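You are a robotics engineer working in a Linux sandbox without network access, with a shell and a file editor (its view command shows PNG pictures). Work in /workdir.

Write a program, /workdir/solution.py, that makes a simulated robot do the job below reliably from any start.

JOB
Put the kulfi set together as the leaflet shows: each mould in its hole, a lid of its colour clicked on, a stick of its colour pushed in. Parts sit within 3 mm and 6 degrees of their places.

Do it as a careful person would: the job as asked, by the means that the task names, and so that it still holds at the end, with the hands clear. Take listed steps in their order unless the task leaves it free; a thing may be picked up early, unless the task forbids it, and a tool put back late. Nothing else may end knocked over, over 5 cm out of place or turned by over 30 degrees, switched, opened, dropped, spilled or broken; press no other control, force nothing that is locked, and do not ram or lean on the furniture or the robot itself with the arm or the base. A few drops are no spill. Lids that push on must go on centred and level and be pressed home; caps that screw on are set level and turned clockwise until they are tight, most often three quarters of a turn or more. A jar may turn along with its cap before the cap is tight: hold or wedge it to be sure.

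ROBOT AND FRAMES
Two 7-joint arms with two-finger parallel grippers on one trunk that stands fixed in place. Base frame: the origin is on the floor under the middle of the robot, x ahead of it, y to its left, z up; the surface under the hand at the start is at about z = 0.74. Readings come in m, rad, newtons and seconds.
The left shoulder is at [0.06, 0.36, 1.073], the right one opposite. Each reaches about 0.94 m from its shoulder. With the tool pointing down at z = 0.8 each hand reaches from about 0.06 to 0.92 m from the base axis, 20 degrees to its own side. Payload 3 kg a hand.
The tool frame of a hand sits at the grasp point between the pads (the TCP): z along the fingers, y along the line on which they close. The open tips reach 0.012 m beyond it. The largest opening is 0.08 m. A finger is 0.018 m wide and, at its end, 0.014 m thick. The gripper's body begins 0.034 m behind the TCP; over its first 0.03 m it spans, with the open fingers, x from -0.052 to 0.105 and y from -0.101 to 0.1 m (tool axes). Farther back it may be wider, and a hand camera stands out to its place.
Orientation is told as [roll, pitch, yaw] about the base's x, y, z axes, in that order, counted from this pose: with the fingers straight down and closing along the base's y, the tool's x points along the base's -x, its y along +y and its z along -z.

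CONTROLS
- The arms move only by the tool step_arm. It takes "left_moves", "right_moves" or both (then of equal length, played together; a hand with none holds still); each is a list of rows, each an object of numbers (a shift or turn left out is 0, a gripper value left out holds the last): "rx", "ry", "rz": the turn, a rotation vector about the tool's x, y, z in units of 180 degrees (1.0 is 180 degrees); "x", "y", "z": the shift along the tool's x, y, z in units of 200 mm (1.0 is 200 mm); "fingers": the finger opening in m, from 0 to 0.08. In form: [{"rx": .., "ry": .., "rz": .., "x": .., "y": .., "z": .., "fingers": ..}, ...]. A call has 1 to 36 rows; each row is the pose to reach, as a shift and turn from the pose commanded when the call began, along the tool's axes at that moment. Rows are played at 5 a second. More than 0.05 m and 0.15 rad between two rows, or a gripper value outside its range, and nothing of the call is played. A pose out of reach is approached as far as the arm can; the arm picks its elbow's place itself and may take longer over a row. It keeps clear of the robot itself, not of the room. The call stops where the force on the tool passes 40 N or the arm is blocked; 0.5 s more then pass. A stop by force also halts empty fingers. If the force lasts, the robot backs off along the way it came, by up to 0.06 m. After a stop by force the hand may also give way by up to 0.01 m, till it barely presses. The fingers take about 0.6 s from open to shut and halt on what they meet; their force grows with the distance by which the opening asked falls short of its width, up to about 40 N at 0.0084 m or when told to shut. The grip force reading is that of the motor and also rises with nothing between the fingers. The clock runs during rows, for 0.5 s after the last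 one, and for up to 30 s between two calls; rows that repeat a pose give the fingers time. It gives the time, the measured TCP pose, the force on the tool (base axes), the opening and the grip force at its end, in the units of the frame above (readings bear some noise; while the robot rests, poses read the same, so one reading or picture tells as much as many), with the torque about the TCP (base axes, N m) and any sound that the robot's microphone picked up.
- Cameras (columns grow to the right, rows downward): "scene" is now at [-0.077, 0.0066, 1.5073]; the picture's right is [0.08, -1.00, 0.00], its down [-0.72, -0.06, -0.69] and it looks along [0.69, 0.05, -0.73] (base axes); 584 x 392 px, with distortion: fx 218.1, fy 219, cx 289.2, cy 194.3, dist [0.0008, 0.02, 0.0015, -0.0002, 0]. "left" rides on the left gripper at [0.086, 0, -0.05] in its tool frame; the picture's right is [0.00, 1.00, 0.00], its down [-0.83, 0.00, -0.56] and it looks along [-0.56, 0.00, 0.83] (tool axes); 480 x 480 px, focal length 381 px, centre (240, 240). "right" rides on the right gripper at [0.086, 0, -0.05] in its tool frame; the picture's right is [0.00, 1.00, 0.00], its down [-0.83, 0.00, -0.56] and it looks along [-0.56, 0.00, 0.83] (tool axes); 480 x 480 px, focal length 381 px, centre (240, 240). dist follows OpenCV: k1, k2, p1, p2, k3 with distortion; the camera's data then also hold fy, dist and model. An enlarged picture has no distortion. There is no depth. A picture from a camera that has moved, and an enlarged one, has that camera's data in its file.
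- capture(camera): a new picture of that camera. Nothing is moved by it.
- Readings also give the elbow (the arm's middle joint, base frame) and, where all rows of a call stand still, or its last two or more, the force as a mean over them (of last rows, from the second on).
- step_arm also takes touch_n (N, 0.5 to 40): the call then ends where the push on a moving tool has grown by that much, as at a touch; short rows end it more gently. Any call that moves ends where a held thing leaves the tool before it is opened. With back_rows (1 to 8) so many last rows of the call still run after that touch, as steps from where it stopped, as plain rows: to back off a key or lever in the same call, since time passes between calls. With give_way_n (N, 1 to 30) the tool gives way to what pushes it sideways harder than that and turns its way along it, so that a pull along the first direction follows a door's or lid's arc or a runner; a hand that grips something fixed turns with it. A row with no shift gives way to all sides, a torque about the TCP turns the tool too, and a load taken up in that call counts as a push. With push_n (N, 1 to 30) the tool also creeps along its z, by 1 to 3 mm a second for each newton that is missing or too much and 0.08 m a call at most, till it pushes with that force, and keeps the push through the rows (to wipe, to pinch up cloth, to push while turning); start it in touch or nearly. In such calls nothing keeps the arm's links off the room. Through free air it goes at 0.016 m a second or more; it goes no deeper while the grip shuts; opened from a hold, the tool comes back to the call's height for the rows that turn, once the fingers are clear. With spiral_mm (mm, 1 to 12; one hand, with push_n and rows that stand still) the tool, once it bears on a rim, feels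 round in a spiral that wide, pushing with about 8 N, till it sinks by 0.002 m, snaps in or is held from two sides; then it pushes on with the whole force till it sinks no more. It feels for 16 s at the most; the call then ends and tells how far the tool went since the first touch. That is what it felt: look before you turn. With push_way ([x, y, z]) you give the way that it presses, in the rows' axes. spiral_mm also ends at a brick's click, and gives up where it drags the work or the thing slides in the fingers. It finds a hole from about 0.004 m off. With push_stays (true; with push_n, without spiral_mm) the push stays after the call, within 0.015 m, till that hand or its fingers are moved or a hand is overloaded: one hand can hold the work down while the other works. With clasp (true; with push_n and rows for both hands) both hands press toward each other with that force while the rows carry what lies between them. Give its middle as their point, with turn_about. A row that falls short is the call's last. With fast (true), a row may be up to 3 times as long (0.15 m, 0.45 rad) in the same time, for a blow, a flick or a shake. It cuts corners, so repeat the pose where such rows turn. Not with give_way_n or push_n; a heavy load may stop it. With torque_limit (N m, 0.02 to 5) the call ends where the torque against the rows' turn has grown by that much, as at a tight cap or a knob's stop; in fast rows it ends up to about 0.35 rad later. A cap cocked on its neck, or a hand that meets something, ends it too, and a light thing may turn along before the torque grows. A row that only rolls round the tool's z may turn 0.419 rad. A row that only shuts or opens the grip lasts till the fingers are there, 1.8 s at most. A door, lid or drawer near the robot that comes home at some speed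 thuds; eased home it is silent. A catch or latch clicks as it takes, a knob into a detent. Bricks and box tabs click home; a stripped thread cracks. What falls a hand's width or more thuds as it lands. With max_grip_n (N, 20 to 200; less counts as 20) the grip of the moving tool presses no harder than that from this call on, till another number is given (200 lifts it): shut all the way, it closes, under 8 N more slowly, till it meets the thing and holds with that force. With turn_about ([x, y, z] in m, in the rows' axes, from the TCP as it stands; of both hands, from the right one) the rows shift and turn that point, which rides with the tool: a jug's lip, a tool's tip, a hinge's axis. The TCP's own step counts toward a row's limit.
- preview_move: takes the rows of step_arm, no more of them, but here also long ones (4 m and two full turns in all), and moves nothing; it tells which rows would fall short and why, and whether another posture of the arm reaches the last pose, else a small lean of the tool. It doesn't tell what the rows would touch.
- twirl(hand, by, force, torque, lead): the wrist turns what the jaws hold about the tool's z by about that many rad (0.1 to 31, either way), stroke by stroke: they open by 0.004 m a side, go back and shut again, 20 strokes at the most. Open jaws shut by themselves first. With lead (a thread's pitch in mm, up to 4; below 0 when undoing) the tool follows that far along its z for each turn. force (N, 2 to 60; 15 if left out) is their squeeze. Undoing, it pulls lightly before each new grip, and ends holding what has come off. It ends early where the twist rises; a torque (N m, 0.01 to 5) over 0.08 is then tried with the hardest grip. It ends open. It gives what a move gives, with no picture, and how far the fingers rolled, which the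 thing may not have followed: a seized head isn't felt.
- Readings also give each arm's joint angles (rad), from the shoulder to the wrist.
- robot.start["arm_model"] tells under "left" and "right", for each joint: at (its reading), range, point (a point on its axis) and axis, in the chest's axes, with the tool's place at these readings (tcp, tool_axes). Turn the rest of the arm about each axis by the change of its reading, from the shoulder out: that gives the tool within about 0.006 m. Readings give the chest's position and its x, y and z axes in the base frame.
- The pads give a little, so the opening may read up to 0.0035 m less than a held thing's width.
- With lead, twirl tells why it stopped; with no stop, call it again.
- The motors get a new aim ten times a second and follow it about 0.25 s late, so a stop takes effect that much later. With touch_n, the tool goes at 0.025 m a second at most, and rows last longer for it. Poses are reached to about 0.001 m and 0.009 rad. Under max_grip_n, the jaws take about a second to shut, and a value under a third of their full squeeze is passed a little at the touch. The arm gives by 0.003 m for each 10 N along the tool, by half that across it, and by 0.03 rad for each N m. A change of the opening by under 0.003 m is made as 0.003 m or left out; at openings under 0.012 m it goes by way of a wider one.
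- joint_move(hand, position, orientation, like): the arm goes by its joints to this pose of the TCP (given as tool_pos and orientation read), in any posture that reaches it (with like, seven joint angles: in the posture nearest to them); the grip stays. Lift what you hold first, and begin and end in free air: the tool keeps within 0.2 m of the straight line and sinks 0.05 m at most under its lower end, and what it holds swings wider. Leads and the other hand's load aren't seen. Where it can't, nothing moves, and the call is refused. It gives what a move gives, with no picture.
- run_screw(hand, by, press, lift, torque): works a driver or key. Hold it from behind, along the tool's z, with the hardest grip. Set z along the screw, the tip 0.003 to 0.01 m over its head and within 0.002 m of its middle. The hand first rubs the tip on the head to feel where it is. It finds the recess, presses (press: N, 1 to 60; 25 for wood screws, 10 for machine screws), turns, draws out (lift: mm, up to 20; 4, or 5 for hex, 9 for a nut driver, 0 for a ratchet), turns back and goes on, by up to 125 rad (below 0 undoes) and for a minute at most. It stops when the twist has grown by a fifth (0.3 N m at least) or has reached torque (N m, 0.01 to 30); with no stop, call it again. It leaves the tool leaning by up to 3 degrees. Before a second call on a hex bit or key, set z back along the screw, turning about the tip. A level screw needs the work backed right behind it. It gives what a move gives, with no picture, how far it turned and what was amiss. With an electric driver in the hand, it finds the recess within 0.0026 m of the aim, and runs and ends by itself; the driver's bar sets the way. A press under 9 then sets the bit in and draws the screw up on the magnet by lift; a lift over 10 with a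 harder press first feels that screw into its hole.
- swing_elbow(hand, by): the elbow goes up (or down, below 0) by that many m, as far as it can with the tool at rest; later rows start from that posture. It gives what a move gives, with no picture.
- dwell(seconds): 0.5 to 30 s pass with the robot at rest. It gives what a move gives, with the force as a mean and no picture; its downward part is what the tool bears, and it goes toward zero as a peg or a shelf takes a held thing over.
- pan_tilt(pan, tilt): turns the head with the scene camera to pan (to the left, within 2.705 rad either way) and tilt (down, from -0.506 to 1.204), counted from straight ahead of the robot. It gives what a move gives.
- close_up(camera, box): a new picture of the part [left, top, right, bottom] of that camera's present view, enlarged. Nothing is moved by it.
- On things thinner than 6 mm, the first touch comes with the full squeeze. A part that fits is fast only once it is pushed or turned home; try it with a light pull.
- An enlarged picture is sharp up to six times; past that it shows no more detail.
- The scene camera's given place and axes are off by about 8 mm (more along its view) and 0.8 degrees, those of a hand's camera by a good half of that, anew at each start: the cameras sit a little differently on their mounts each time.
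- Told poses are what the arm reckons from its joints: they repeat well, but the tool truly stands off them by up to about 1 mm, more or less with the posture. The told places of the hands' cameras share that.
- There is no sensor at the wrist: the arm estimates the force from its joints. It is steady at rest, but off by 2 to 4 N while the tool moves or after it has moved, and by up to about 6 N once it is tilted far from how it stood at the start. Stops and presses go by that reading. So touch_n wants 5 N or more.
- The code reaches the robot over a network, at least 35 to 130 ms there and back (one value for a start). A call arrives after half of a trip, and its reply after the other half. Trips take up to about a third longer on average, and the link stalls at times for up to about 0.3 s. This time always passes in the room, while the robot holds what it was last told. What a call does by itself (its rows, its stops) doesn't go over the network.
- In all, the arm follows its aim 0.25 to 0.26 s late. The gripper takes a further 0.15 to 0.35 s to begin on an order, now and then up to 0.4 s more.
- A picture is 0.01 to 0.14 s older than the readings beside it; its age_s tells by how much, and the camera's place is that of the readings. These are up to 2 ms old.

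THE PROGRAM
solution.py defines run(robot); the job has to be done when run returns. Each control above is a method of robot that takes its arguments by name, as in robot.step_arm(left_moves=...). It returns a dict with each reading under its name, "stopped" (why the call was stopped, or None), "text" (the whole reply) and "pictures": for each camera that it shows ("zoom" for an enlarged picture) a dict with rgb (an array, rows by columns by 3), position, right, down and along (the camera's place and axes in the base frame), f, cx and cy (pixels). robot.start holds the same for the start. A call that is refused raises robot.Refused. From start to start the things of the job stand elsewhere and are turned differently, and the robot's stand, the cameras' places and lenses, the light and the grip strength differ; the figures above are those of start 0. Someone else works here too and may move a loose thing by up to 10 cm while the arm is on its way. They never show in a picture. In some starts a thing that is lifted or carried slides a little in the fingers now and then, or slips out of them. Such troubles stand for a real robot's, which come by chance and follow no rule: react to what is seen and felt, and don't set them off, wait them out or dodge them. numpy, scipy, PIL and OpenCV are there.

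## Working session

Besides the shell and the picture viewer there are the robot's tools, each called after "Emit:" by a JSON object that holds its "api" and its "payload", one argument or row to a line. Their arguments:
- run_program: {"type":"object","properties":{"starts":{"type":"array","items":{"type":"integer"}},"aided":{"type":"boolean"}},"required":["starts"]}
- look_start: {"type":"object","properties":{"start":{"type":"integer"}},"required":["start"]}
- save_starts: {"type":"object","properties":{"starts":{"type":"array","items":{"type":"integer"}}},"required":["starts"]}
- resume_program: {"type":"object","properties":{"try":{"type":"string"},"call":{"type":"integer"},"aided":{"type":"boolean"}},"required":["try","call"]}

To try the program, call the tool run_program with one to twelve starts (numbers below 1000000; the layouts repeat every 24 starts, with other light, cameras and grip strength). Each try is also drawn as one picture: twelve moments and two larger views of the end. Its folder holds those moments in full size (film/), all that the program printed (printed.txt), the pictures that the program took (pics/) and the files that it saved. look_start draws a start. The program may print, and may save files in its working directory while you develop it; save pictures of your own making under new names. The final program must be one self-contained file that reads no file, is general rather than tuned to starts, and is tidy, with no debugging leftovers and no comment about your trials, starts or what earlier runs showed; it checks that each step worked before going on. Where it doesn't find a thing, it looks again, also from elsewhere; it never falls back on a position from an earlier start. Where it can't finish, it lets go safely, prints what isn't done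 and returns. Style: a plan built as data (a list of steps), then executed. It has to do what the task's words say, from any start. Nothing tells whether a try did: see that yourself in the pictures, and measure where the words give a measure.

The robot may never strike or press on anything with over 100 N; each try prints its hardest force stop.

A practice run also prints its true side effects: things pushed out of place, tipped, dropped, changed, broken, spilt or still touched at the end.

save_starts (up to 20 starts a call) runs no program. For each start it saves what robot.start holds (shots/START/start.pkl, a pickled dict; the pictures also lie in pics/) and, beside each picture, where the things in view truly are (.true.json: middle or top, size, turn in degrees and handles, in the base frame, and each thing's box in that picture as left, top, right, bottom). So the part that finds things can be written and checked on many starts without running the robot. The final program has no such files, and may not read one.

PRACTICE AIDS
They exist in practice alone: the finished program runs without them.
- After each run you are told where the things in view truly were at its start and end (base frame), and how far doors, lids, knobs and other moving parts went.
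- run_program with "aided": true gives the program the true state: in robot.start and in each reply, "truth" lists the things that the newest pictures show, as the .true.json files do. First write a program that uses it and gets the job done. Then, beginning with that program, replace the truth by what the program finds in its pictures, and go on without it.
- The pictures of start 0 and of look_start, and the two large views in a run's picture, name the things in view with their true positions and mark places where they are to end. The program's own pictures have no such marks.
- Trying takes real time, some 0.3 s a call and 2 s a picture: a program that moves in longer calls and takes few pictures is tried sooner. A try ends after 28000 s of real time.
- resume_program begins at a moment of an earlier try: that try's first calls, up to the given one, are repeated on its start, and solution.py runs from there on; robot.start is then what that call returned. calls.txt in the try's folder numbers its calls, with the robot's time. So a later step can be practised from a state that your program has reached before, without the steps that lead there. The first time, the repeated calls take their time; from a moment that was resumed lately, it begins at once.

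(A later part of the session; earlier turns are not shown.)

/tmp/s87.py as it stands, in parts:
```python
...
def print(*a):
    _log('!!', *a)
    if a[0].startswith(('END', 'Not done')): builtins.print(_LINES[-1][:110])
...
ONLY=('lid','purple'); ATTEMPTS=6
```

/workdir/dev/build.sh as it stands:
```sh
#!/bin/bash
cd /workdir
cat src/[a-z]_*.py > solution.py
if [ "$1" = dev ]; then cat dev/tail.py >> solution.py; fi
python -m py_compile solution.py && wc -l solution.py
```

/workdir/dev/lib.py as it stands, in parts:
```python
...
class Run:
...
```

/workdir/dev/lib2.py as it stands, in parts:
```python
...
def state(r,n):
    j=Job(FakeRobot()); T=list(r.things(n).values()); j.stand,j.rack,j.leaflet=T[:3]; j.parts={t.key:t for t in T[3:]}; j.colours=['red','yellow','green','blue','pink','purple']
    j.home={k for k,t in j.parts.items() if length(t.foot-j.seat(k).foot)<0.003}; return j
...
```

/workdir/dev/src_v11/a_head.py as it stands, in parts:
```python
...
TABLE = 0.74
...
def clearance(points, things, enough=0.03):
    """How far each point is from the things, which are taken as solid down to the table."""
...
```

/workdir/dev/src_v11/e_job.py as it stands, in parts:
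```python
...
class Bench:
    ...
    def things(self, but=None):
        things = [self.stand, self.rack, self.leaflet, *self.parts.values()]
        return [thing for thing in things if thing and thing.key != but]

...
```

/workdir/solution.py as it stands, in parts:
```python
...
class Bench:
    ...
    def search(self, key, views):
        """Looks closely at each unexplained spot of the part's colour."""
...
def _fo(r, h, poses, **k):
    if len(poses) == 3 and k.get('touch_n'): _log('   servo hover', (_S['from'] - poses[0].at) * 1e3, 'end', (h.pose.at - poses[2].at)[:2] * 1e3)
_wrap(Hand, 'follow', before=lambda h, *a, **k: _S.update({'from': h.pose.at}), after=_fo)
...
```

```bash
cd /workdir; for d in runs/0{1[6-9],2[0-9],3[0-2],4[7-9]}_*; do c=$(grep -c -i chaos $d/solution.py); f=$d/log.txt; [ -f $f ] || f=$d/printed.txt; s=$(grep -h -E 'slipped out|does not show in the fingers' $f | cut -c1-90 | tr '\n' ';'); [ -n "$s" ] && echo "$d chaos=$c $s $(tail -1 $f | cut -c1-60)"; done | cut -c1-330; n=0; for d in runs/0{1[6-9],2[0-9],3[0-2],4[7-9]}_*; do grep -q -i chaos $d/solution.py || echo ${d#*start}; done | sort -un | wc -l; cat dev/chaos.py
```

```text
runs/016_start2 chaos=0 [886s p192] !! fit the green stick: the green stick slipped out of the fingers; [890s p192] !! END cpu 56 home 12
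runs/016_start5 chaos=0 [852s p183] !! fit the purple stick: the purple stick does not show in the fingers; [997s p214] !! END cpu 60 home 18
runs/019_start10 chaos=0 [196s p41] !! clear the lids away from the stand: the blue lid slipped out of the fingers; [908s p190] !! END cpu 69 home 18
runs/022_start20 chaos=0 [574s p128] !! fit the blue lid: the blue lid slipped out of the fingers; [690s p150] !! END cpu 54 home 11
runs/023_start21 chaos=0 [133s p29] !! draw the stand into reach: the red lid slipped out of the fingers; [1036s p221] !! END cpu 112 home 18
runs/026_start40 chaos=0 [124s p29] !! draw the stand into reach: the green lid slipped out of the fingers; [1188s p261] !! END cpu 158 home 18
runs/029_start64 chaos=0 [163s p34] !! draw the stand into reach: the blue lid slipped out of the fingers; [931s p205] !! END cpu 126 home 18
runs/030_start48 chaos=1 [257s p59] !! fit the pink mould: the pink mould slipped out of the fingers;[770s p173] !! fit the purple stick: the purple stick slipped out of the fingers; [1214s p293] !! END cpu 165 home 15
runs/030_start51 chaos=1 [270s p59] !! fit the pink mould: the pink mould slipped out of the fingers;[865s p177] !! fit the pink stick: the pink stick slipped out of the fingers; [1002s p209] !! END cpu 128 home 18
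runs/030_start53 chaos=1 [182s p38] !! fit the yellow mould: the yellow mould slipped out of the fingers;[782s p166] !! fit the blue stick: the blue stick slipped out of the fingers; [879s p191] !! END cpu 117 home 18
runs/030_start55 chaos=1 [262s p59] !! fit the pink mould: the pink mould slipped out of the fingers;[759s p172] !! fit the blue stick: the blue stick slipped out of the fingers; [1292s p310] !! END cpu 176 home 16
runs/030_start56 chaos=1 [203s p45] !! fit the red mould: the red mould slipped out of the fingers;[753s p166] !! fit the blue stick: the blue stick slipped out of the fingers; [879s p197] !! END cpu 119 home 18
runs/030_start57 chaos=1 [280s p59] !! fit the pink mould: the pink mould slipped out of the fingers;[596s p130] !! fit the blue lid: the blue lid slipped out of the fingers;[811s p181] !! fit the pink stick: the pink stick slipped out of the fingers; [1954s p499] !! END cpu 233 home 15
runs/030_start62 chaos=1 [293s p66] !! fit the blue mould: the blue mould slipped out of the fingers;[735s p166] !! fit the blue stick: the blue stick slipped out of the fingers; [1367s p346] !! END cpu 185 home 16
runs/030_start63 chaos=1 [298s p66] !! fit the blue mould: the blue mould slipped out of the fingers;[655s p145] !! fit the yellow stick: the yellow stick slipped out of the fingers; [1060s p259] !! END cpu 144 home 13
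runs/031_start65 chaos=1 [157s p31] !! clear the room round the stand: the green lid slipped out of the fingers;[431s p89] !! fit the green lid: the green lid slipped out of the fingers; [1269s p292] !! END cpu 171 home 11
runs/031_start66 chaos=1 [335s p73] !! fit the green lid: the green lid slipped out of the fingers;[643s p147] !! fit the purple lid: the purple lid slipped out of the fingers;[735s p169] !! fit the purple lid: the purple lid slipped out of the fingers; [1348s p320] !! END cpu 208 home 11
runs/031_start67 chaos=1 [370s p80] !! fit the yellow lid: the yellow lid slipped out of the fingers;[575s p123] !! fit the pink lid: the pink lid slipped out of the fingers; [1251s p298] !! END cpu 170 home 11
runs/031_start68 chaos=1 [478s p105] !! fit the yellow lid: the yellow lid slipped out of the fingers;[567s p127] !! fit the yellow lid: the yellow lid slipped out of the fingers; [1850s p475] !! END cpu 218 home 6
runs/031_start69 chaos=1 [246s p54] !! draw the stand into reach: the pink lid slipped out of the fingers;[375s p83] !! draw the stand into reach: the red lid slipped out of the fingers;[668s p144] !! fit the green lid: the green lid slipped out of the fingers; [1397s p307] !! END cpu 198 home 18
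runs/031_start70 chaos=1 [454s p100] !! fit the yellow lid: the yellow lid slipped out of the fingers;[585s p131] !! fit the red lid: the red lid slipped out of the fingers;[715s p160] !! fit the purple lid: the purple lid slipped out of the fingers; [1126s p247] !! END cpu 150 home 18
runs/031_start71 chaos=1 [355s p73] !! fit the green lid: the green lid slipped out of the fingers;[631s p139] !! fit the red lid: the red lid slipped out of the fingers;[917s p210] !! fit the pink lid: the pink lid slipped out of the fingers; [1959s p476] !! END cpu 264 home 10
runs/031_start72 chaos=1 [417s p90] !! fit the red lid: the red lid slipped out of the fingers;[593s p129] !! fit the pink lid: the pink lid slipped out of the fingers; [959s p209] !! END cpu 139 home 18
72

# ---- fault injection (practice only): lets some loads fall on their way
_CH = dict(rng=None, plan=None, count={})
_travel0 = Hand.travel
def _travel(hand, goal, things, fingers=None):
    if _CH['rng'] is None:
        rng = _CH['rng'] = np.random.default_rng(int(abs(hand.robot.start['right_tool_pos'][0]) * 1e4) + int(hand.robot.start['pictures']['left']['rgb'].sum()) % 1000)
        _CH['plan'] = {(k, int(rng.integers(1, 10))) for k in KINDS_DROPPED}
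    if hand.load and _CH.get('armed') == hand.load.key:
        _CH['armed'] = None
        go = hand.go
        def cut(poses, **k):
            n = max(1, int(len(poses) * _CH['rng'].uniform(0.2, 1.05)))
            go(poses[:n], **k)
            print('CHAOS drop', hand.load.name, hand.held.middle * 1e3)
            hand.fingers(min(0.08, hand.grasp.width + 0.012)); hand.fingers(0.0)
        hand.go = cut
        try: return _travel0(hand, goal, things, fingers)
        finally: del hand.go
    return _travel0(hand, goal, things, fingers)
Hand.travel = _travel
def _arm(r, j, g):
    k = g.load.kind; n = _CH['count'][k] = _CH['count'].get(k, 0) + 1
    if (k, n) in _CH['plan'] and g.margin > 0: _CH['armed'] = g.load.key
_wrap(Job, 'pick', after=_arm)
KINDS_DROPPED = ['lid'] * 6
_mp1 = make_plan
def make_plan(colours): return [s for s in _mp1(colours) if s.part[:1] != ('stick',) or 'stick' in KINDS_DROPPED]
_as = Job.assemble
def _assemble(j, *key):
    try: return _as(j, *key)
    except Trouble as t:
        if 'found no way' in str(t):
            _CH[key] = _CH.get(key, 0) + 1
            if _CH[key] >= 2: next(s for s in _CH['steps'] if s.part == key).failures = 99
        raise
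Job.assemble = _assemble
_mp2 = make_plan
def make_plan(colours):
    _CH['steps'] = _mp2(colours); return _CH['steps']grep: runs/025_start20/solution.py: No such file or directory
grep: runs/025_start20/printed.txt: No such file or directory
grep: runs/025_start20/solution.py: No such file or directory
```

```bash
cd /workdir; cat > dev/t65.py <<'E'
exec(open('/workdir/dev/lib2.py').read())
import re
for d in sorted(sum([glob.glob(f'/workdir/runs/{a}*') for a in sys.argv[1:]],[])):
    r=Run(os.path.basename(d)); L=open(d+'/log.txt').read().split('\n')
    for k,l in enumerate(L):
        m=re.match(r'\[\d+s p(\d+)\] !! CHAOS drop (\w+ (stick|lid))',l)
        if not m: continue
        n=int(m[1]); name=m[2]; t=next((e['truth'][name] for e in r.V[n+1:n+14] if name in e['truth']),None)
        T=r.things(n); st=T['white stand']; rk=T['wood rack']
        last=r.things(len(r.V)).get(name); j=state(r,len(r.V))
        ok=last is not None and last.key in j.home
        if t is None: print(d[-12:],name,'?',ok); continue
        c=np.array(t['centre']); loc=(c-st.foot)@st.axes
        print(d[-12:],name,'OK ' if ok else 'NOT','z %.0f'%(1e3*(c[2]-TABLE)),'tilt',t.get('tilt'),'stand-local',(loc[:2]*1e3).round(),'to stand %.0f rack %.0f'%tuple(1e3*clearance(c[None]*[1,1,0],[x],1)[0] for x in(st,rk)))
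E
python dev/t65.py 030 031 033 035 2>&1 | grep -v "?" | cut -c1-130
```

```text
/030_start48 purple stick NOT z 7 tilt 90 stand-local [-139.  -63.] to stand 0 rack 0
/030_start51 pink stick OK  z 51 tilt 5 stand-local [  61. -249.] to stand 0 rack 0
/030_start53 blue stick OK  z 51 tilt 5 stand-local [-163.   -1.] to stand 0 rack 0
/030_start55 blue stick NOT z 47 tilt 90 stand-local [ -53. -156.] to stand 0 rack 0
/030_start56 blue stick OK  z 7 tilt 90 stand-local [-344.  165.] to stand 0 rack 0
/030_start57 pink stick NOT z 45 tilt 86 stand-local [  48. -101.] to stand 0 rack 0
/030_start62 blue stick NOT z 50 tilt 94 stand-local [ -69. -108.] to stand 0 rack 0
/030_start63 yellow stick NOT z 57 tilt 90 stand-local [61.  3.] to stand 0 rack 0
/031_start65 green lid NOT z 9 tilt 0 stand-local [-146. -164.] to stand 0 rack 0
/031_start65 green lid NOT z 15 tilt 15 stand-local [ 34. -79.] to stand 0 rack 0
/031_start66 green lid NOT z 15 tilt 15 stand-local [141. -27.] to stand 0 rack 0
/031_start67 yellow lid OK  z 9 tilt 0 stand-local [195. 173.] to stand 0 rack 0
/031_start68 yellow lid NOT z 6 tilt 180 stand-local [152.  11.] to stand 0 rack 0
/031_start68 yellow lid NOT z 90 tilt 180 stand-local [ 7. 37.] to stand 0 rack 0
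/031_start69 red lid OK  z 9 tilt 0 stand-local [-146. -472.] to stand 0 rack 0
/031_start69 green lid OK  z 14 tilt 13 stand-local [170. 117.] to stand 0 rack 0
/031_start70 yellow lid OK  z 9 tilt 0 stand-local [138.  92.] to stand 0 rack 0
/031_start70 red lid OK  z 9 tilt 0 stand-local [ 46. 155.] to stand 0 rack 0
/031_start71 green lid NOT z 9 tilt 180 stand-local [133. -18.] to stand 0 rack 0
/031_start71 red lid NOT z 72 tilt 120 stand-local [47. 12.] to stand 0 rack 0
/031_start72 red lid OK  z 9 tilt 0 stand-local [ 154. -129.] to stand 0 rack 0
/033_start66 green lid OK  z 18 tilt 23 stand-local [166. -36.] to stand 0 rack 0
/033_start66 red lid NOT z 59 tilt 180 stand-local [36.  1.] to stand 0 rack 0
/033_start68 yellow lid NOT z 15 tilt 15 stand-local [153. -98.] to stand 0 rack 0
/033_start68 yellow lid NOT z 59 tilt 180 stand-local [-42.  -0.] to stand 0 rack 0
/033_start71 green lid OK  z 93 tilt 16 stand-local [74. 28.] to stand 0 rack 0
/033_start71 yellow lid NOT z 9 tilt 180 stand-local [384. 141.] to stand 0 rack 0
/033_start71 red lid OK  z 9 tilt 0 stand-local [151. -71.] to stand 0 rack 0
/033_start75 yellow lid NOT z 59 tilt 180 stand-local [36. -8.] to stand 0 rack 0
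/033_start75 red lid OK  z 9 tilt 0 stand-local [-212.  -34.] to stand 0 rack 0
/033_start76 yellow lid OK  z 9 tilt 0 stand-local [258. -55.] to stand 0 rack 0
/033_start78 yellow lid NOT z 9 tilt 0 stand-local [179. -45.] to stand 0 rack 0
/033_start78 yellow lid NOT z 59 tilt 180 stand-local [34.  1.] to stand 0 rack 0
/033_start79 yellow lid OK  z 9 tilt 0 stand-local [141.  13.] to stand 0 rack 0
/033_start79 red lid NOT z 9 tilt 180 stand-local [-12. 144.] to stand 0 rack 0
/033_start79 red lid NOT z 9 tilt 180 stand-local [287.  62.] to stand 0 rack 0
/035_start80 green lid OK  z 9 tilt 0 stand-local [240.  47.] to stand 0 rack 0
/035_start80 green lid OK  z 9 tilt 0 stand-local [195.  50.] to stand 0 rack 0
/035_start80 yellow lid NOT z 9 tilt 180 stand-local [ 49. 110.] to stand 0 rack 0
/035_start81 green lid OK  z 9 tilt 0 stand-local [130. 114.] to stand 0 rack 0
/035_start81 yellow lid OK  z 93 tilt 16 stand-local [-3. 33.] to stand 0 rack 0
/035_start81 red lid OK  z 9 tilt 180 stand-local [ 54. 129.] to stand 0 rack 0
/035_start82 red lid OK  z 9 tilt 0 stand-local [ -15. -259.] to stand 0 rack 0
/035_start82 yellow lid OK  z 9 tilt 180 stand-local [  29. -139.] to stand 0 rack 0
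/035_start82 red lid OK  z 90 tilt 0 stand-local [-70.  35.] to stand 0 rack 0
/035_start83 yellow lid NOT z 59 tilt 180 stand-local [26.  1.] to stand 0 rack 0
/035_start83 yellow lid NOT z 72 tilt 116 stand-local [-24. -13.] to stand 0 rack 0
/035_start83 red lid OK  z 9 tilt 180 stand-local [222.  -4.] to stand 0 rack 0
/035_start83 red lid OK  z 9 tilt 180 stand-local [376.  82.] to stand 0 rack 0
/035_start84 green lid OK  z 9 tilt 180 stand-local [144. -16.] to stand 0 rack 0
/035_start84 green lid OK  z 9 tilt 180 stand-local [  54. -118.] to stand 0 rack 0
/035_start84 yellow lid OK  z 9 tilt 0 stand-local [ 146. -200.] to stand 0 rack 0
/035_start85 green lid OK  z 9 tilt 0 stand-local [137.  52.] to stand 0 rack 0
/035_start85 yellow lid NOT z 75 tilt 55 stand-local [-40.  11.] to stand 0 rack 0
/035_start86 green lid OK  z 15 tilt 16 stand-local [ 238. -104.] to stand 0 rack 0
/035_start86 red lid OK  z 9 tilt 0 stand-local [ 202. -169.] to stand 0 rack 0
/035_start87 yellow lid OK  z 9 tilt 180 stand-local [217. -45.] to stand 0 rack 0
/035_start87 yellow lid OK  z 9 tilt 180 stand-local [237. -26.] to stand 0 rack 0
/035_start87 yellow lid OK  z 9 tilt 0 stand-local [336. -72.] to stand 0 rack 0
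```

```bash
cd /workdir; pkill -f t62.py; cat dev/o1.txt | wc -l; grep -h -E 'FAILED|!!|LETGO|Error' dev/o1.txt | cut -c1-300; dev/build.sh dev; sed "s/KINDS_DROPPED = .*/KINDS_DROPPED = ['stick'] * 6/; s/rng.uniform(0.2, 1.05)/rng.uniform(0.2, 1.05)/" dev/chaos.py >> solution.py; python -m py_compile solution.py; grep -n "^KINDS_DROPPED" solution.py
```

```text
42
2069 solution.py
2095:KINDS_DROPPED = ['stick'] * 6
```

Emit:
{"api": "run_program", "payload": {
  "starts": [168,171,173,175,178,182],
  "aided": true
}}

```text
start 168: the program ran to its end; ended at 1469 s after 826 calls; force stops 0; side effects: none; picture: runs/050_start168/film.png
truly, at the start (base frame, m): kulfi stand middle [0.727, 0.124, 0.765], turned 165.0 degrees; red mould middle [0.816, 0.291, 0.78], turned -116.0 degrees; red stick middle [0.501, 0.108, 0.791], turned -86.0 degrees; yellow mould middle [0.625, 0.464, 0.78], turned -18.0 degrees; yellow stick middle [0.49, 0.242, 0.791], turned -86.0 degrees; green mould middle [0.551, 0.481, 0.78], turned -22.0 degrees; green stick middle [0.504, 0.063, 0.791], turned -86.0 degrees; blue mould middle [0.726, 0.268, 0.78], turned 44.0 degrees; blue stick middle [0.497, 0.153, 0.791], turned -86.0 degrees; pink mould middle [0.567, 0.326, 0.78], turned 30.0 degrees; pink stick middle [0.508, 0.018, 0.791], turned -86.0 degrees; purple mould middle [0.779, 0.382, 0.78], turned -51.0 degrees; purple stick middle [0.494, 0.197, 0.791], turned -86.0 degrees; red lid middle [0.65, -0.173, 0.749], turned -175.0 degrees; yellow lid middle [0.502, -0.179, 0.749], turned -103.0 degrees; green lid middle [0.781, -0.273, 0.749], turned 92.0 degrees
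truly, at the end (base frame, m): kulfi stand middle [0.675, 0.07, 0.765], turned 167.0 degrees; red mould middle [0.615, 0.121, 0.788], turned -135.0 degrees; red stick middle [0.592, 0.197, 0.747], turned -50.0 degrees; yellow mould middle [0.683, 0.105, 0.788], turned -45.0 degrees; yellow stick middle [0.683, 0.105, 0.826], turned -46.0 degrees; green mould middle [0.75, 0.088, 0.788], turned -70.0 degrees; green stick middle [0.726, 0.101, 0.797], turned 172.0 degrees; blue mould middle [0.599, 0.052, 0.788], turned 44.0 degrees; blue stick middle [0.6, 0.052, 0.826], turned -96.0 degrees; pink mould middle [0.667, 0.036, 0.788], turned 40.0 degrees; pink stick middle [0.667, 0.037, 0.826], turned -137.0 degrees; purple mould middle [0.735, 0.02, 0.788], turned -93.0 degrees; purple stick middle [0.736, 0.02, 0.826], turned -65.0 degrees; red lid middle [0.615, 0.121, 0.829], turned -114.0 degrees; yellow lid middle [0.683, 0.105, 0.829], turned -63.0 degrees; green lid middle [0.75, 0.088, 0.829], turned 84.0 degrees
[1469s p344] !! Not done: fit the green stick; fit the red stick; check the finished set
[1469s p344] !! END cpu 225 home 16

start 171: the program ran to its end; ended at 2428 s after 1305 calls; force stops 0; side effects: kulfi stick red on the floor; kulfi stick blue on the floor; picture: runs/050_start171/film.png
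truly, at the start (base frame, m): kulfi stand middle [0.728, 0.043, 0.765], turned -23.0 degrees; red mould middle [0.721, 0.248, 0.78], turned -168.0 degrees; red stick middle [0.507, -0.035, 0.791], turned -98.0 degrees; yellow mould middle [0.642, 0.313, 0.78], turned -106.0 degrees; yellow stick middle [0.525, 0.099, 0.791], turned -98.0 degrees; green mould middle [0.847, 0.2, 0.78], turned -176.0 degrees; green stick middle [0.501, -0.08, 0.791], turned -98.0 degrees; blue mould middle [0.657, 0.449, 0.78], turned -99.0 degrees; blue stick middle [0.513, 0.01, 0.791], turned -98.0 degrees; pink mould middle [0.672, -0.131, 0.78], turned 97.0 degrees; pink stick middle [0.494, -0.124, 0.791], turned -98.0 degrees; purple mould middle [0.578, 0.193, 0.78], turned 86.0 degrees; purple stick middle [0.519, 0.054, 0.791], turned -98.0 degrees; red lid middle [0.848, -0.289, 0.749], turned 84.0 degrees; yellow lid middle [0.777, -0.143, 0.749], turned 131.0 degrees; green lid middle [0.61, -0.249, 0.749], turned 89.0 degrees
truly, at the end (base frame, m): kulfi stand middle [0.683, 0.043, 0.765], turned -63.0 degrees; red mould middle [0.682, 0.122, 0.788], turned 172.0 degrees; red stick middle [0.388, -0.246, 0.007], turned 40.0 degrees; yellow mould middle [0.713, 0.06, 0.788], turned -127.0 degrees; yellow stick middle [0.714, 0.059, 0.826], turned -98.0 degrees; green mould middle [0.746, -0.003, 0.788], turned 134.0 degrees; green stick middle [0.747, -0.003, 0.826], turned -78.0 degrees; blue mould middle [0.619, 0.09, 0.788], turned -160.0 degrees; pink mould middle [0.651, 0.027, 0.788], turned 112.0 degrees; pink stick middle [0.652, 0.028, 0.826], turned -88.0 degrees; purple mould middle [0.683, -0.036, 0.788], turned 56.0 degrees; purple stick middle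 [0.547, -0.035, 0.747], turned -9.0 degrees; red lid middle [0.682, 0.122, 0.829], turned 33.0 degrees; yellow lid middle [0.713, 0.06, 0.829], turned 130.0 degrees; green lid middle [0.746, -0.003, 0.829], turned 99.0 degrees; blue lid middle [0.619, 0.09, 0.829], turned -149.0 degrees
[2428s p566] !! Not done: fit the red stick; fit the purple stick; fit the blue stick; check the finished set
[2428s p566] !! END cpu 424 home 15

start 173: the program ran to its end; ended at 3672 s after 2004 calls; force stops 0; side effects: none; picture: runs/050_start173/film.png
truly, at the start (base frame, m): kulfi stand middle [0.698, 0.034, 0.765], turned -160.0 degrees; red mould middle [0.663, 0.209, 0.78], turned -96.0 degrees; red stick middle [0.506, -0.028, 0.791], turned -93.0 degrees; yellow mould middle [0.52, 0.183, 0.78], turned 174.0 degrees; yellow stick middle [0.514, 0.107, 0.791], turned -93.0 degrees; green mould middle [0.489, 0.271, 0.78], turned 167.0 degrees; green stick middle [0.504, -0.073, 0.791], turned -93.0 degrees; blue mould middle [0.733, 0.313, 0.78], turned 76.0 degrees; blue stick middle [0.509, 0.017, 0.791], turned -93.0 degrees; pink mould middle [0.593, 0.378, 0.78], turned 99.0 degrees; pink stick middle [0.502, -0.118, 0.791], turned -93.0 degrees; purple mould middle [0.785, 0.216, 0.78], turned -19.0 degrees; purple stick middle [0.511, 0.062, 0.791], turned -93.0 degrees; red lid middle [0.718, -0.136, 0.749], turned -105.0 degrees; yellow lid middle [0.677, -0.272, 0.749], turned 120.0 degrees; green lid middle [0.61, -0.138, 0.749], turned 88.0 degrees
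truly, at the end (base frame, m): kulfi stand middle [0.668, 0.018, 0.765], turned -180.0 degrees; red mould middle [0.737, -0.017, 0.788], turned -86.0 degrees; red stick middle [0.693, -0.014, 0.797], turned -12.0 degrees; yellow mould middle [0.667, -0.017, 0.788], turned 135.0 degrees; yellow stick middle [0.553, 0.051, 0.747], turned -180.0 degrees; green mould middle [0.597, -0.017, 0.788], turned 146.0 degrees; green stick middle [0.542, -0.02, 0.746], turned 5.0 degrees; blue mould middle [0.738, 0.053, 0.788], turned 77.0 degrees; blue stick middle [0.707, 0.045, 0.797], turned 46.0 degrees; pink mould middle [0.668, 0.053, 0.788], turned 91.0 degrees; pink stick middle [0.668, 0.053, 0.826], turned -73.0 degrees; purple mould middle [0.598, 0.052, 0.788], turned -24.0 degrees; purple stick middle [0.598, 0.053, 0.826], turned -142.0 degrees; red lid middle [0.737, -0.017, 0.829], turned -133.0 degrees; yellow lid middle [0.667, -0.017, 0.829], turned 115.0 degrees; green lid middle [0.597, -0.017, 0.829], turned 16.0 degrees
[3672s p885] !! Not done: fit the green stick; fit the yellow stick; fit the red stick; fit the blue stick; ch
[3672s p885] !! END cpu 543 home 14

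start 175: the program ran to its end; ended at 2923 s after 1644 calls; force stops 0; side effects: none; picture: runs/050_start175/film.png
truly, at the start (base frame, m): kulfi stand middle [0.732, 0.074, 0.765], turned -125.0 degrees; red mould middle [0.554, 0.214, 0.78], turned -79.0 degrees; red stick middle [0.52, -0.02, 0.791], turned -103.0 degrees; yellow mould middle [0.691, 0.346, 0.78], turned -134.0 degrees; yellow stick middle [0.551, 0.112, 0.791], turned -103.0 degrees; green mould middle [0.582, 0.429, 0.78], turned 90.0 degrees; green stick middle [0.51, -0.064, 0.791], turned -103.0 degrees; blue mould middle [0.683, 0.251, 0.78], turned -12.0 degrees; blue stick middle [0.53, 0.024, 0.791], turned -103.0 degrees; pink mould middle [0.494, 0.289, 0.78], turned -40.0 degrees; pink stick middle [0.5, -0.108, 0.791], turned -103.0 degrees; purple mould middle [0.739, 0.501, 0.78], turned -57.0 degrees; purple stick middle [0.541, 0.068, 0.791], turned -103.0 degrees; red lid middle [0.796, -0.263, 0.749], turned 79.0 degrees; yellow lid middle [0.636, -0.14, 0.749], turned 147.0 degrees; green lid middle [0.875, -0.338, 0.749], turned 19.0 degrees
truly, at the end (base frame, m): kulfi stand middle [0.658, 0.014, 0.765], turned -105.0 degrees; red mould middle [0.711, 0.072, 0.788], turned -88.0 degrees; red stick middle [0.711, 0.071, 0.826], turned -153.0 degrees; yellow mould middle [0.692, 0.005, 0.788], turned -153.0 degrees; yellow stick middle [0.678, 0.107, 0.797], turned 161.0 degrees; green mould middle [0.673, -0.062, 0.788], turned 50.0 degrees; green stick middle [0.56, -0.077, 0.747], turned -169.0 degrees; blue mould middle [0.643, 0.091, 0.788], turned -24.0 degrees; blue stick middle [0.644, 0.091, 0.826], turned -4.0 degrees;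 pink mould middle [0.625, 0.024, 0.788], turned -59.0 degrees; pink stick middle [0.578, 0.031, 0.747], turned -8.0 degrees; purple mould middle [0.606, -0.044, 0.788], turned -97.0 degrees; purple stick middle [0.607, -0.044, 0.826], turned -123.0 degrees; red lid middle [0.711, 0.072, 0.829], turned 49.0 degrees; yellow lid middle [0.692, 0.005, 0.829], turned 97.0 degrees; green lid middle [0.673, -0.062, 0.829], turned -4.0 degrees
[2923s p736] !! Not done: fit the green stick; fit the yellow stick; fit the pink stick; check the finished se
[2923s p736] !! END cpu 484 home 15

start 178: the program ran to its end; ended at 1016 s after 570 calls; force stops 0; side effects: none; picture: runs/050_start178/film.png
truly, at the start (base frame, m): kulfi stand middle [0.726, 0.085, 0.765], turned -11.0 degrees; red mould middle [0.628, 0.444, 0.78], turned 178.0 degrees; red stick middle [0.499, 0.083, 0.791], turned -93.0 degrees; yellow mould middle [0.589, 0.364, 0.78], turned 114.0 degrees; yellow stick middle [0.507, 0.218, 0.791], turned -93.0 degrees; green mould middle [0.773, 0.23, 0.78], turned -126.0 degrees; green stick middle [0.497, 0.038, 0.791], turned -93.0 degrees; blue mould middle [0.68, 0.281, 0.78], turned -150.0 degrees; blue stick middle [0.502, 0.128, 0.791], turned -93.0 degrees; pink mould middle [0.773, 0.339, 0.78], turned -173.0 degrees; pink stick middle [0.494, -0.007, 0.791], turned -93.0 degrees; purple mould middle [0.497, 0.369, 0.78], turned 74.0 degrees; purple stick middle [0.505, 0.173, 0.791], turned -93.0 degrees; red lid middle [0.704, -0.144, 0.749], turned -1.0 degrees; yellow lid middle [0.554, -0.314, 0.749], turned 135.0 degrees; green lid middle [0.617, -0.136, 0.749], turned -128.0 degrees
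truly, at the end (base frame, m): kulfi stand middle [0.667, 0.026, 0.765], turned -21.0 degrees; red mould middle [0.614, 0.083, 0.788], turned 149.0 degrees; red stick middle [0.614, 0.083, 0.826], turned -95.0 degrees; yellow mould middle [0.679, 0.058, 0.788], turned 82.0 degrees; yellow stick middle [0.556, 0.06, 0.747], turned -22.0 degrees; green mould middle [0.745, 0.034, 0.788], turned -136.0 degrees; green stick middle [0.745, 0.034, 0.826], turned -84.0 degrees; blue mould middle [0.59, 0.019, 0.788], turned -170.0 degrees; blue stick middle [0.59, 0.019, 0.826], turned -112.0 degrees; pink mould middle [0.655, -0.006, 0.788], turned 166.0 degrees; pink stick middle [0.655, -0.006, 0.826], turned -94.0 degrees; purple mould middle [0.72, -0.032, 0.788], turned 32.0 degrees; purple stick middle [0.721, -0.031, 0.826], turned -124.0 degrees; red lid middle [0.614, 0.083, 0.829], turned 59.0 degrees; yellow lid middle [0.679, 0.058, 0.829], turned -160.0 degrees; green lid middle [0.745, 0.034, 0.829], turned -129.0 degrees
[1016s p219] !! Not done: fit the yellow stick; check the finished set
[1016s p219] !! END cpu 163 home 17

start 182: the program ran to its end; ended at 1356 s after 769 calls; force stops 0; side effects: none; picture: runs/050_start182/film.png
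truly, at the start (base frame, m): kulfi stand middle [0.705, 0.05, 0.765], turned -90.0 degrees; red mould middle [0.82, 0.167, 0.78], turned -20.0 degrees; red stick middle [0.526, 0.024, 0.791], turned -92.0 degrees; yellow mould middle [0.787, 0.324, 0.78], turned -120.0 degrees; yellow stick middle [0.532, 0.159, 0.791], turned -92.0 degrees; green mould middle [0.671, 0.203, 0.78], turned -22.0 degrees; green stick middle [0.525, -0.021, 0.791], turned -92.0 degrees; blue mould middle [0.529, 0.413, 0.78], turned 73.0 degrees; blue stick middle [0.528, 0.069, 0.791], turned -92.0 degrees; pink mould middle [0.559, 0.281, 0.78], turned 23.0 degrees; pink stick middle [0.523, -0.066, 0.791], turned -92.0 degrees; purple mould middle [0.637, 0.378, 0.78], turned 140.0 degrees; purple stick middle [0.53, 0.114, 0.791], turned -92.0 degrees; red lid middle [0.529, -0.389, 0.749], turned 129.0 degrees; yellow lid middle [0.483, -0.182, 0.749], turned 93.0 degrees; green lid middle [0.636, -0.295, 0.749], turned -84.0 degrees
truly, at the end (base frame, m): kulfi stand middle [0.675, 0.019, 0.765], turned -80.0 degrees; red mould middle [0.699, 0.093, 0.788], turned -38.0 degrees; red stick middle [0.662, 0.027, 0.797], turned 32.0 degrees; yellow mould middle [0.711, 0.025, 0.788], turned -140.0 degrees; yellow stick middle [0.711, 0.025, 0.826], turned -105.0 degrees; green mould middle [0.722, -0.044, 0.788], turned -32.0 degrees; green stick middle [0.722, -0.044, 0.826], turned -92.0 degrees; blue mould middle [0.629, 0.083, 0.788], turned 72.0 degrees; blue stick middle [0.581, 0.108, 0.747], turned -23.0 degrees; pink mould middle [0.641, 0.014, 0.788], turned 36.0 degrees; pink stick middle [0.642, 0.014, 0.826], turned -93.0 degrees; purple mould middle [0.653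, -0.056, 0.788], turned 61.0 degrees; purple stick middle [0.653, -0.056, 0.826], turned -135.0 degrees; red lid middle [0.699, 0.093, 0.829], turned 149.0 degrees; yellow lid middle [0.711, 0.025, 0.829], turned 73.0 degrees; green lid middle [0.722, -0.044, 0.829], turned -74.0 degrees
[1356s p314] !! Not done: fit the red stick; fit the blue stick; check the finished set
[1356s p314] !! END cpu 232 home 16
```

```bash
cd /workdir; python - <<'E'
import glob,re,os
for d in sorted(glob.glob('runs/0*')):
    n=int(d[5:8])
    if n<16 or not os.path.exists(d+'/log.txt') or not os.path.exists(d+'/solution.py') or re.search('chaos|_STATE|ONLY',open(d+'/solution.py').read(),re.I): continue
    cur=None; out=[]; first=True; ins=False
    for l in open(d+'/log.txt'):
        m=re.match(r'\[(\d+)s p(\d+)\] PICK (\w+) (\w+)',l)
        if m: cur=m[4]; t0=int(m[1]); ins=False
        if 'servo hover' in l: ins=True
        m=re.match(r'\[(\d+)s p\d+\] +load sup ([\d.]+) moved ([\d.]+)',l)
        if m and float(m[3])>4 and not ins: out.append(f'{cur} {m[3]}mm@{m[1]}s')
        if 'slipped out' in l: out.append(f'{cur} OUT@'+l[1:l.find(' ')])
    if out: print(d[5:],'; '.join(out))
E
```

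```text
(no output)
```

```bash
cd /workdir; python - <<'E'
import glob,re,os
N=0
for d in sorted(glob.glob('runs/0*')):
    n=int(d[5:8])
    f=d+'/log.txt' if os.path.exists(d+'/log.txt') else d+'/printed.txt'
    if n<16 or n in(30,31,48,50) or 33<=n<=46 or not os.path.exists(f): continue
    cur=None; out=[]; ins=False; N+=1
    for l in open(f):
        m=re.match(r'\[(\d+)s p(\d+)\] PICK (\w+) (\w+)',l)
        if m: cur=m[4]; t0=int(m[1]); ins=False
        if 'servo hover' in l: ins=True
        m=re.match(r'\[(\d+)s p\d+\] +load sup ([\d.]+) moved ([\d.]+)',l)
        if m and float(m[3])>4 and not ins: out.append(f'{cur} {m[3]}mm@{m[1]}s')
        if 'slipped out' in l: out.append(f'{cur} OUT@'+l[1:l.find(' ')])
    if out: print(d[5:],'; '.join(out))
print(N)
E
grep -n -B12 'green stick slipped' runs/016_start2/{log,printed}.txt 2>/dev/null | cut -d: -f2- | cut -c1-170 | tail -14
```

```text
016_start1 mould 12.1mm@306s; stick 5.1mm@544s; stick 6.0mm@569s; stick 10.2mm@611s; stick 7.7mm@613s; stick 4.8mm@1020s; stick 4.2mm@1054s
016_start2 mould 4.1mm@160s; stick 4.8mm@518s; stick 4.4mm@555s; stick 5.7mm@630s; stick 7.4mm@654s; stick OUT@886s
016_start3 mould 4.8mm@236s; stick 4.4mm@571s
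016_start5 mould 4.4mm@265s; mould 4.4mm@275s; mould 9.5mm@284s; mould 6.6mm@354s; mould 8.2mm@386s; mould 4.3mm@409s; stick 5.8mm@746s; stick 6.8mm@804s
019_start10 lid OUT@196s
019_start6 mould 4.8mm@167s
021_start11 mould 5.8mm@135s; lid 5.2mm@550s; lid 4.4mm@555s
021_start15 mould 4.5mm@204s
021_start17 lid 5.3mm@442s; lid 5.0mm@448s
022_start18 mould 4.1mm@225s
022_start20 lid OUT@574s; lid 4.6mm@648s
022_start23 mould 5.4mm@148s; mould 8.7mm@152s; mould 5.0mm@189s
023_start21 lid OUT@133s; mould 6.0mm@502s; mould 10.7mm@507s
026_start40 lid OUT@124s
029_start64 lid OUT@163s
047_start97 mould 14.1mm@404s
049_start138 mould 4.3mm@242s
049_start145 stick 10.2mm@569s
78
runs/016_start2/log.txt-273-[876s p191] FIND ALL
runs/016_start2/log.txt-274-[876s p191]    found; weak [] missing [] home 12
runs/016_start2/log.txt-275-[876s p192]    load sup 0.86 moved 1.2 foot [-4.6  0.3 83.9] axis [-1.9  0.3] err[ 8.6 -0.3 -7.7]
runs/016_start2/log.txt-276-[876s p192]  INSERT cost 0.00 [718.  -75.2 780. ] yaw 70 tilt 2
runs/016_start2/log.txt-277-[882s p192]    unwind left [-1.086, -0.712, 0.433, 2.532, 0.283, 1.29, -0.824]
 the held thing left the tool; the commanded pose is now the measured one None heard thud z 1.0007 F [-0.1, -2.6, -0.8] gap 0.0
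279:[886s p192] !! fit the green stick: the green stick slipped out of the fingers
--
 the green stick does not go in
 the green stick does not go in
 the green stick does not go in
 the green stick does not go in
 the green stick does not go in
6:[886s p192] !! fit the green stick: the green stick slipped out of the fingers
```

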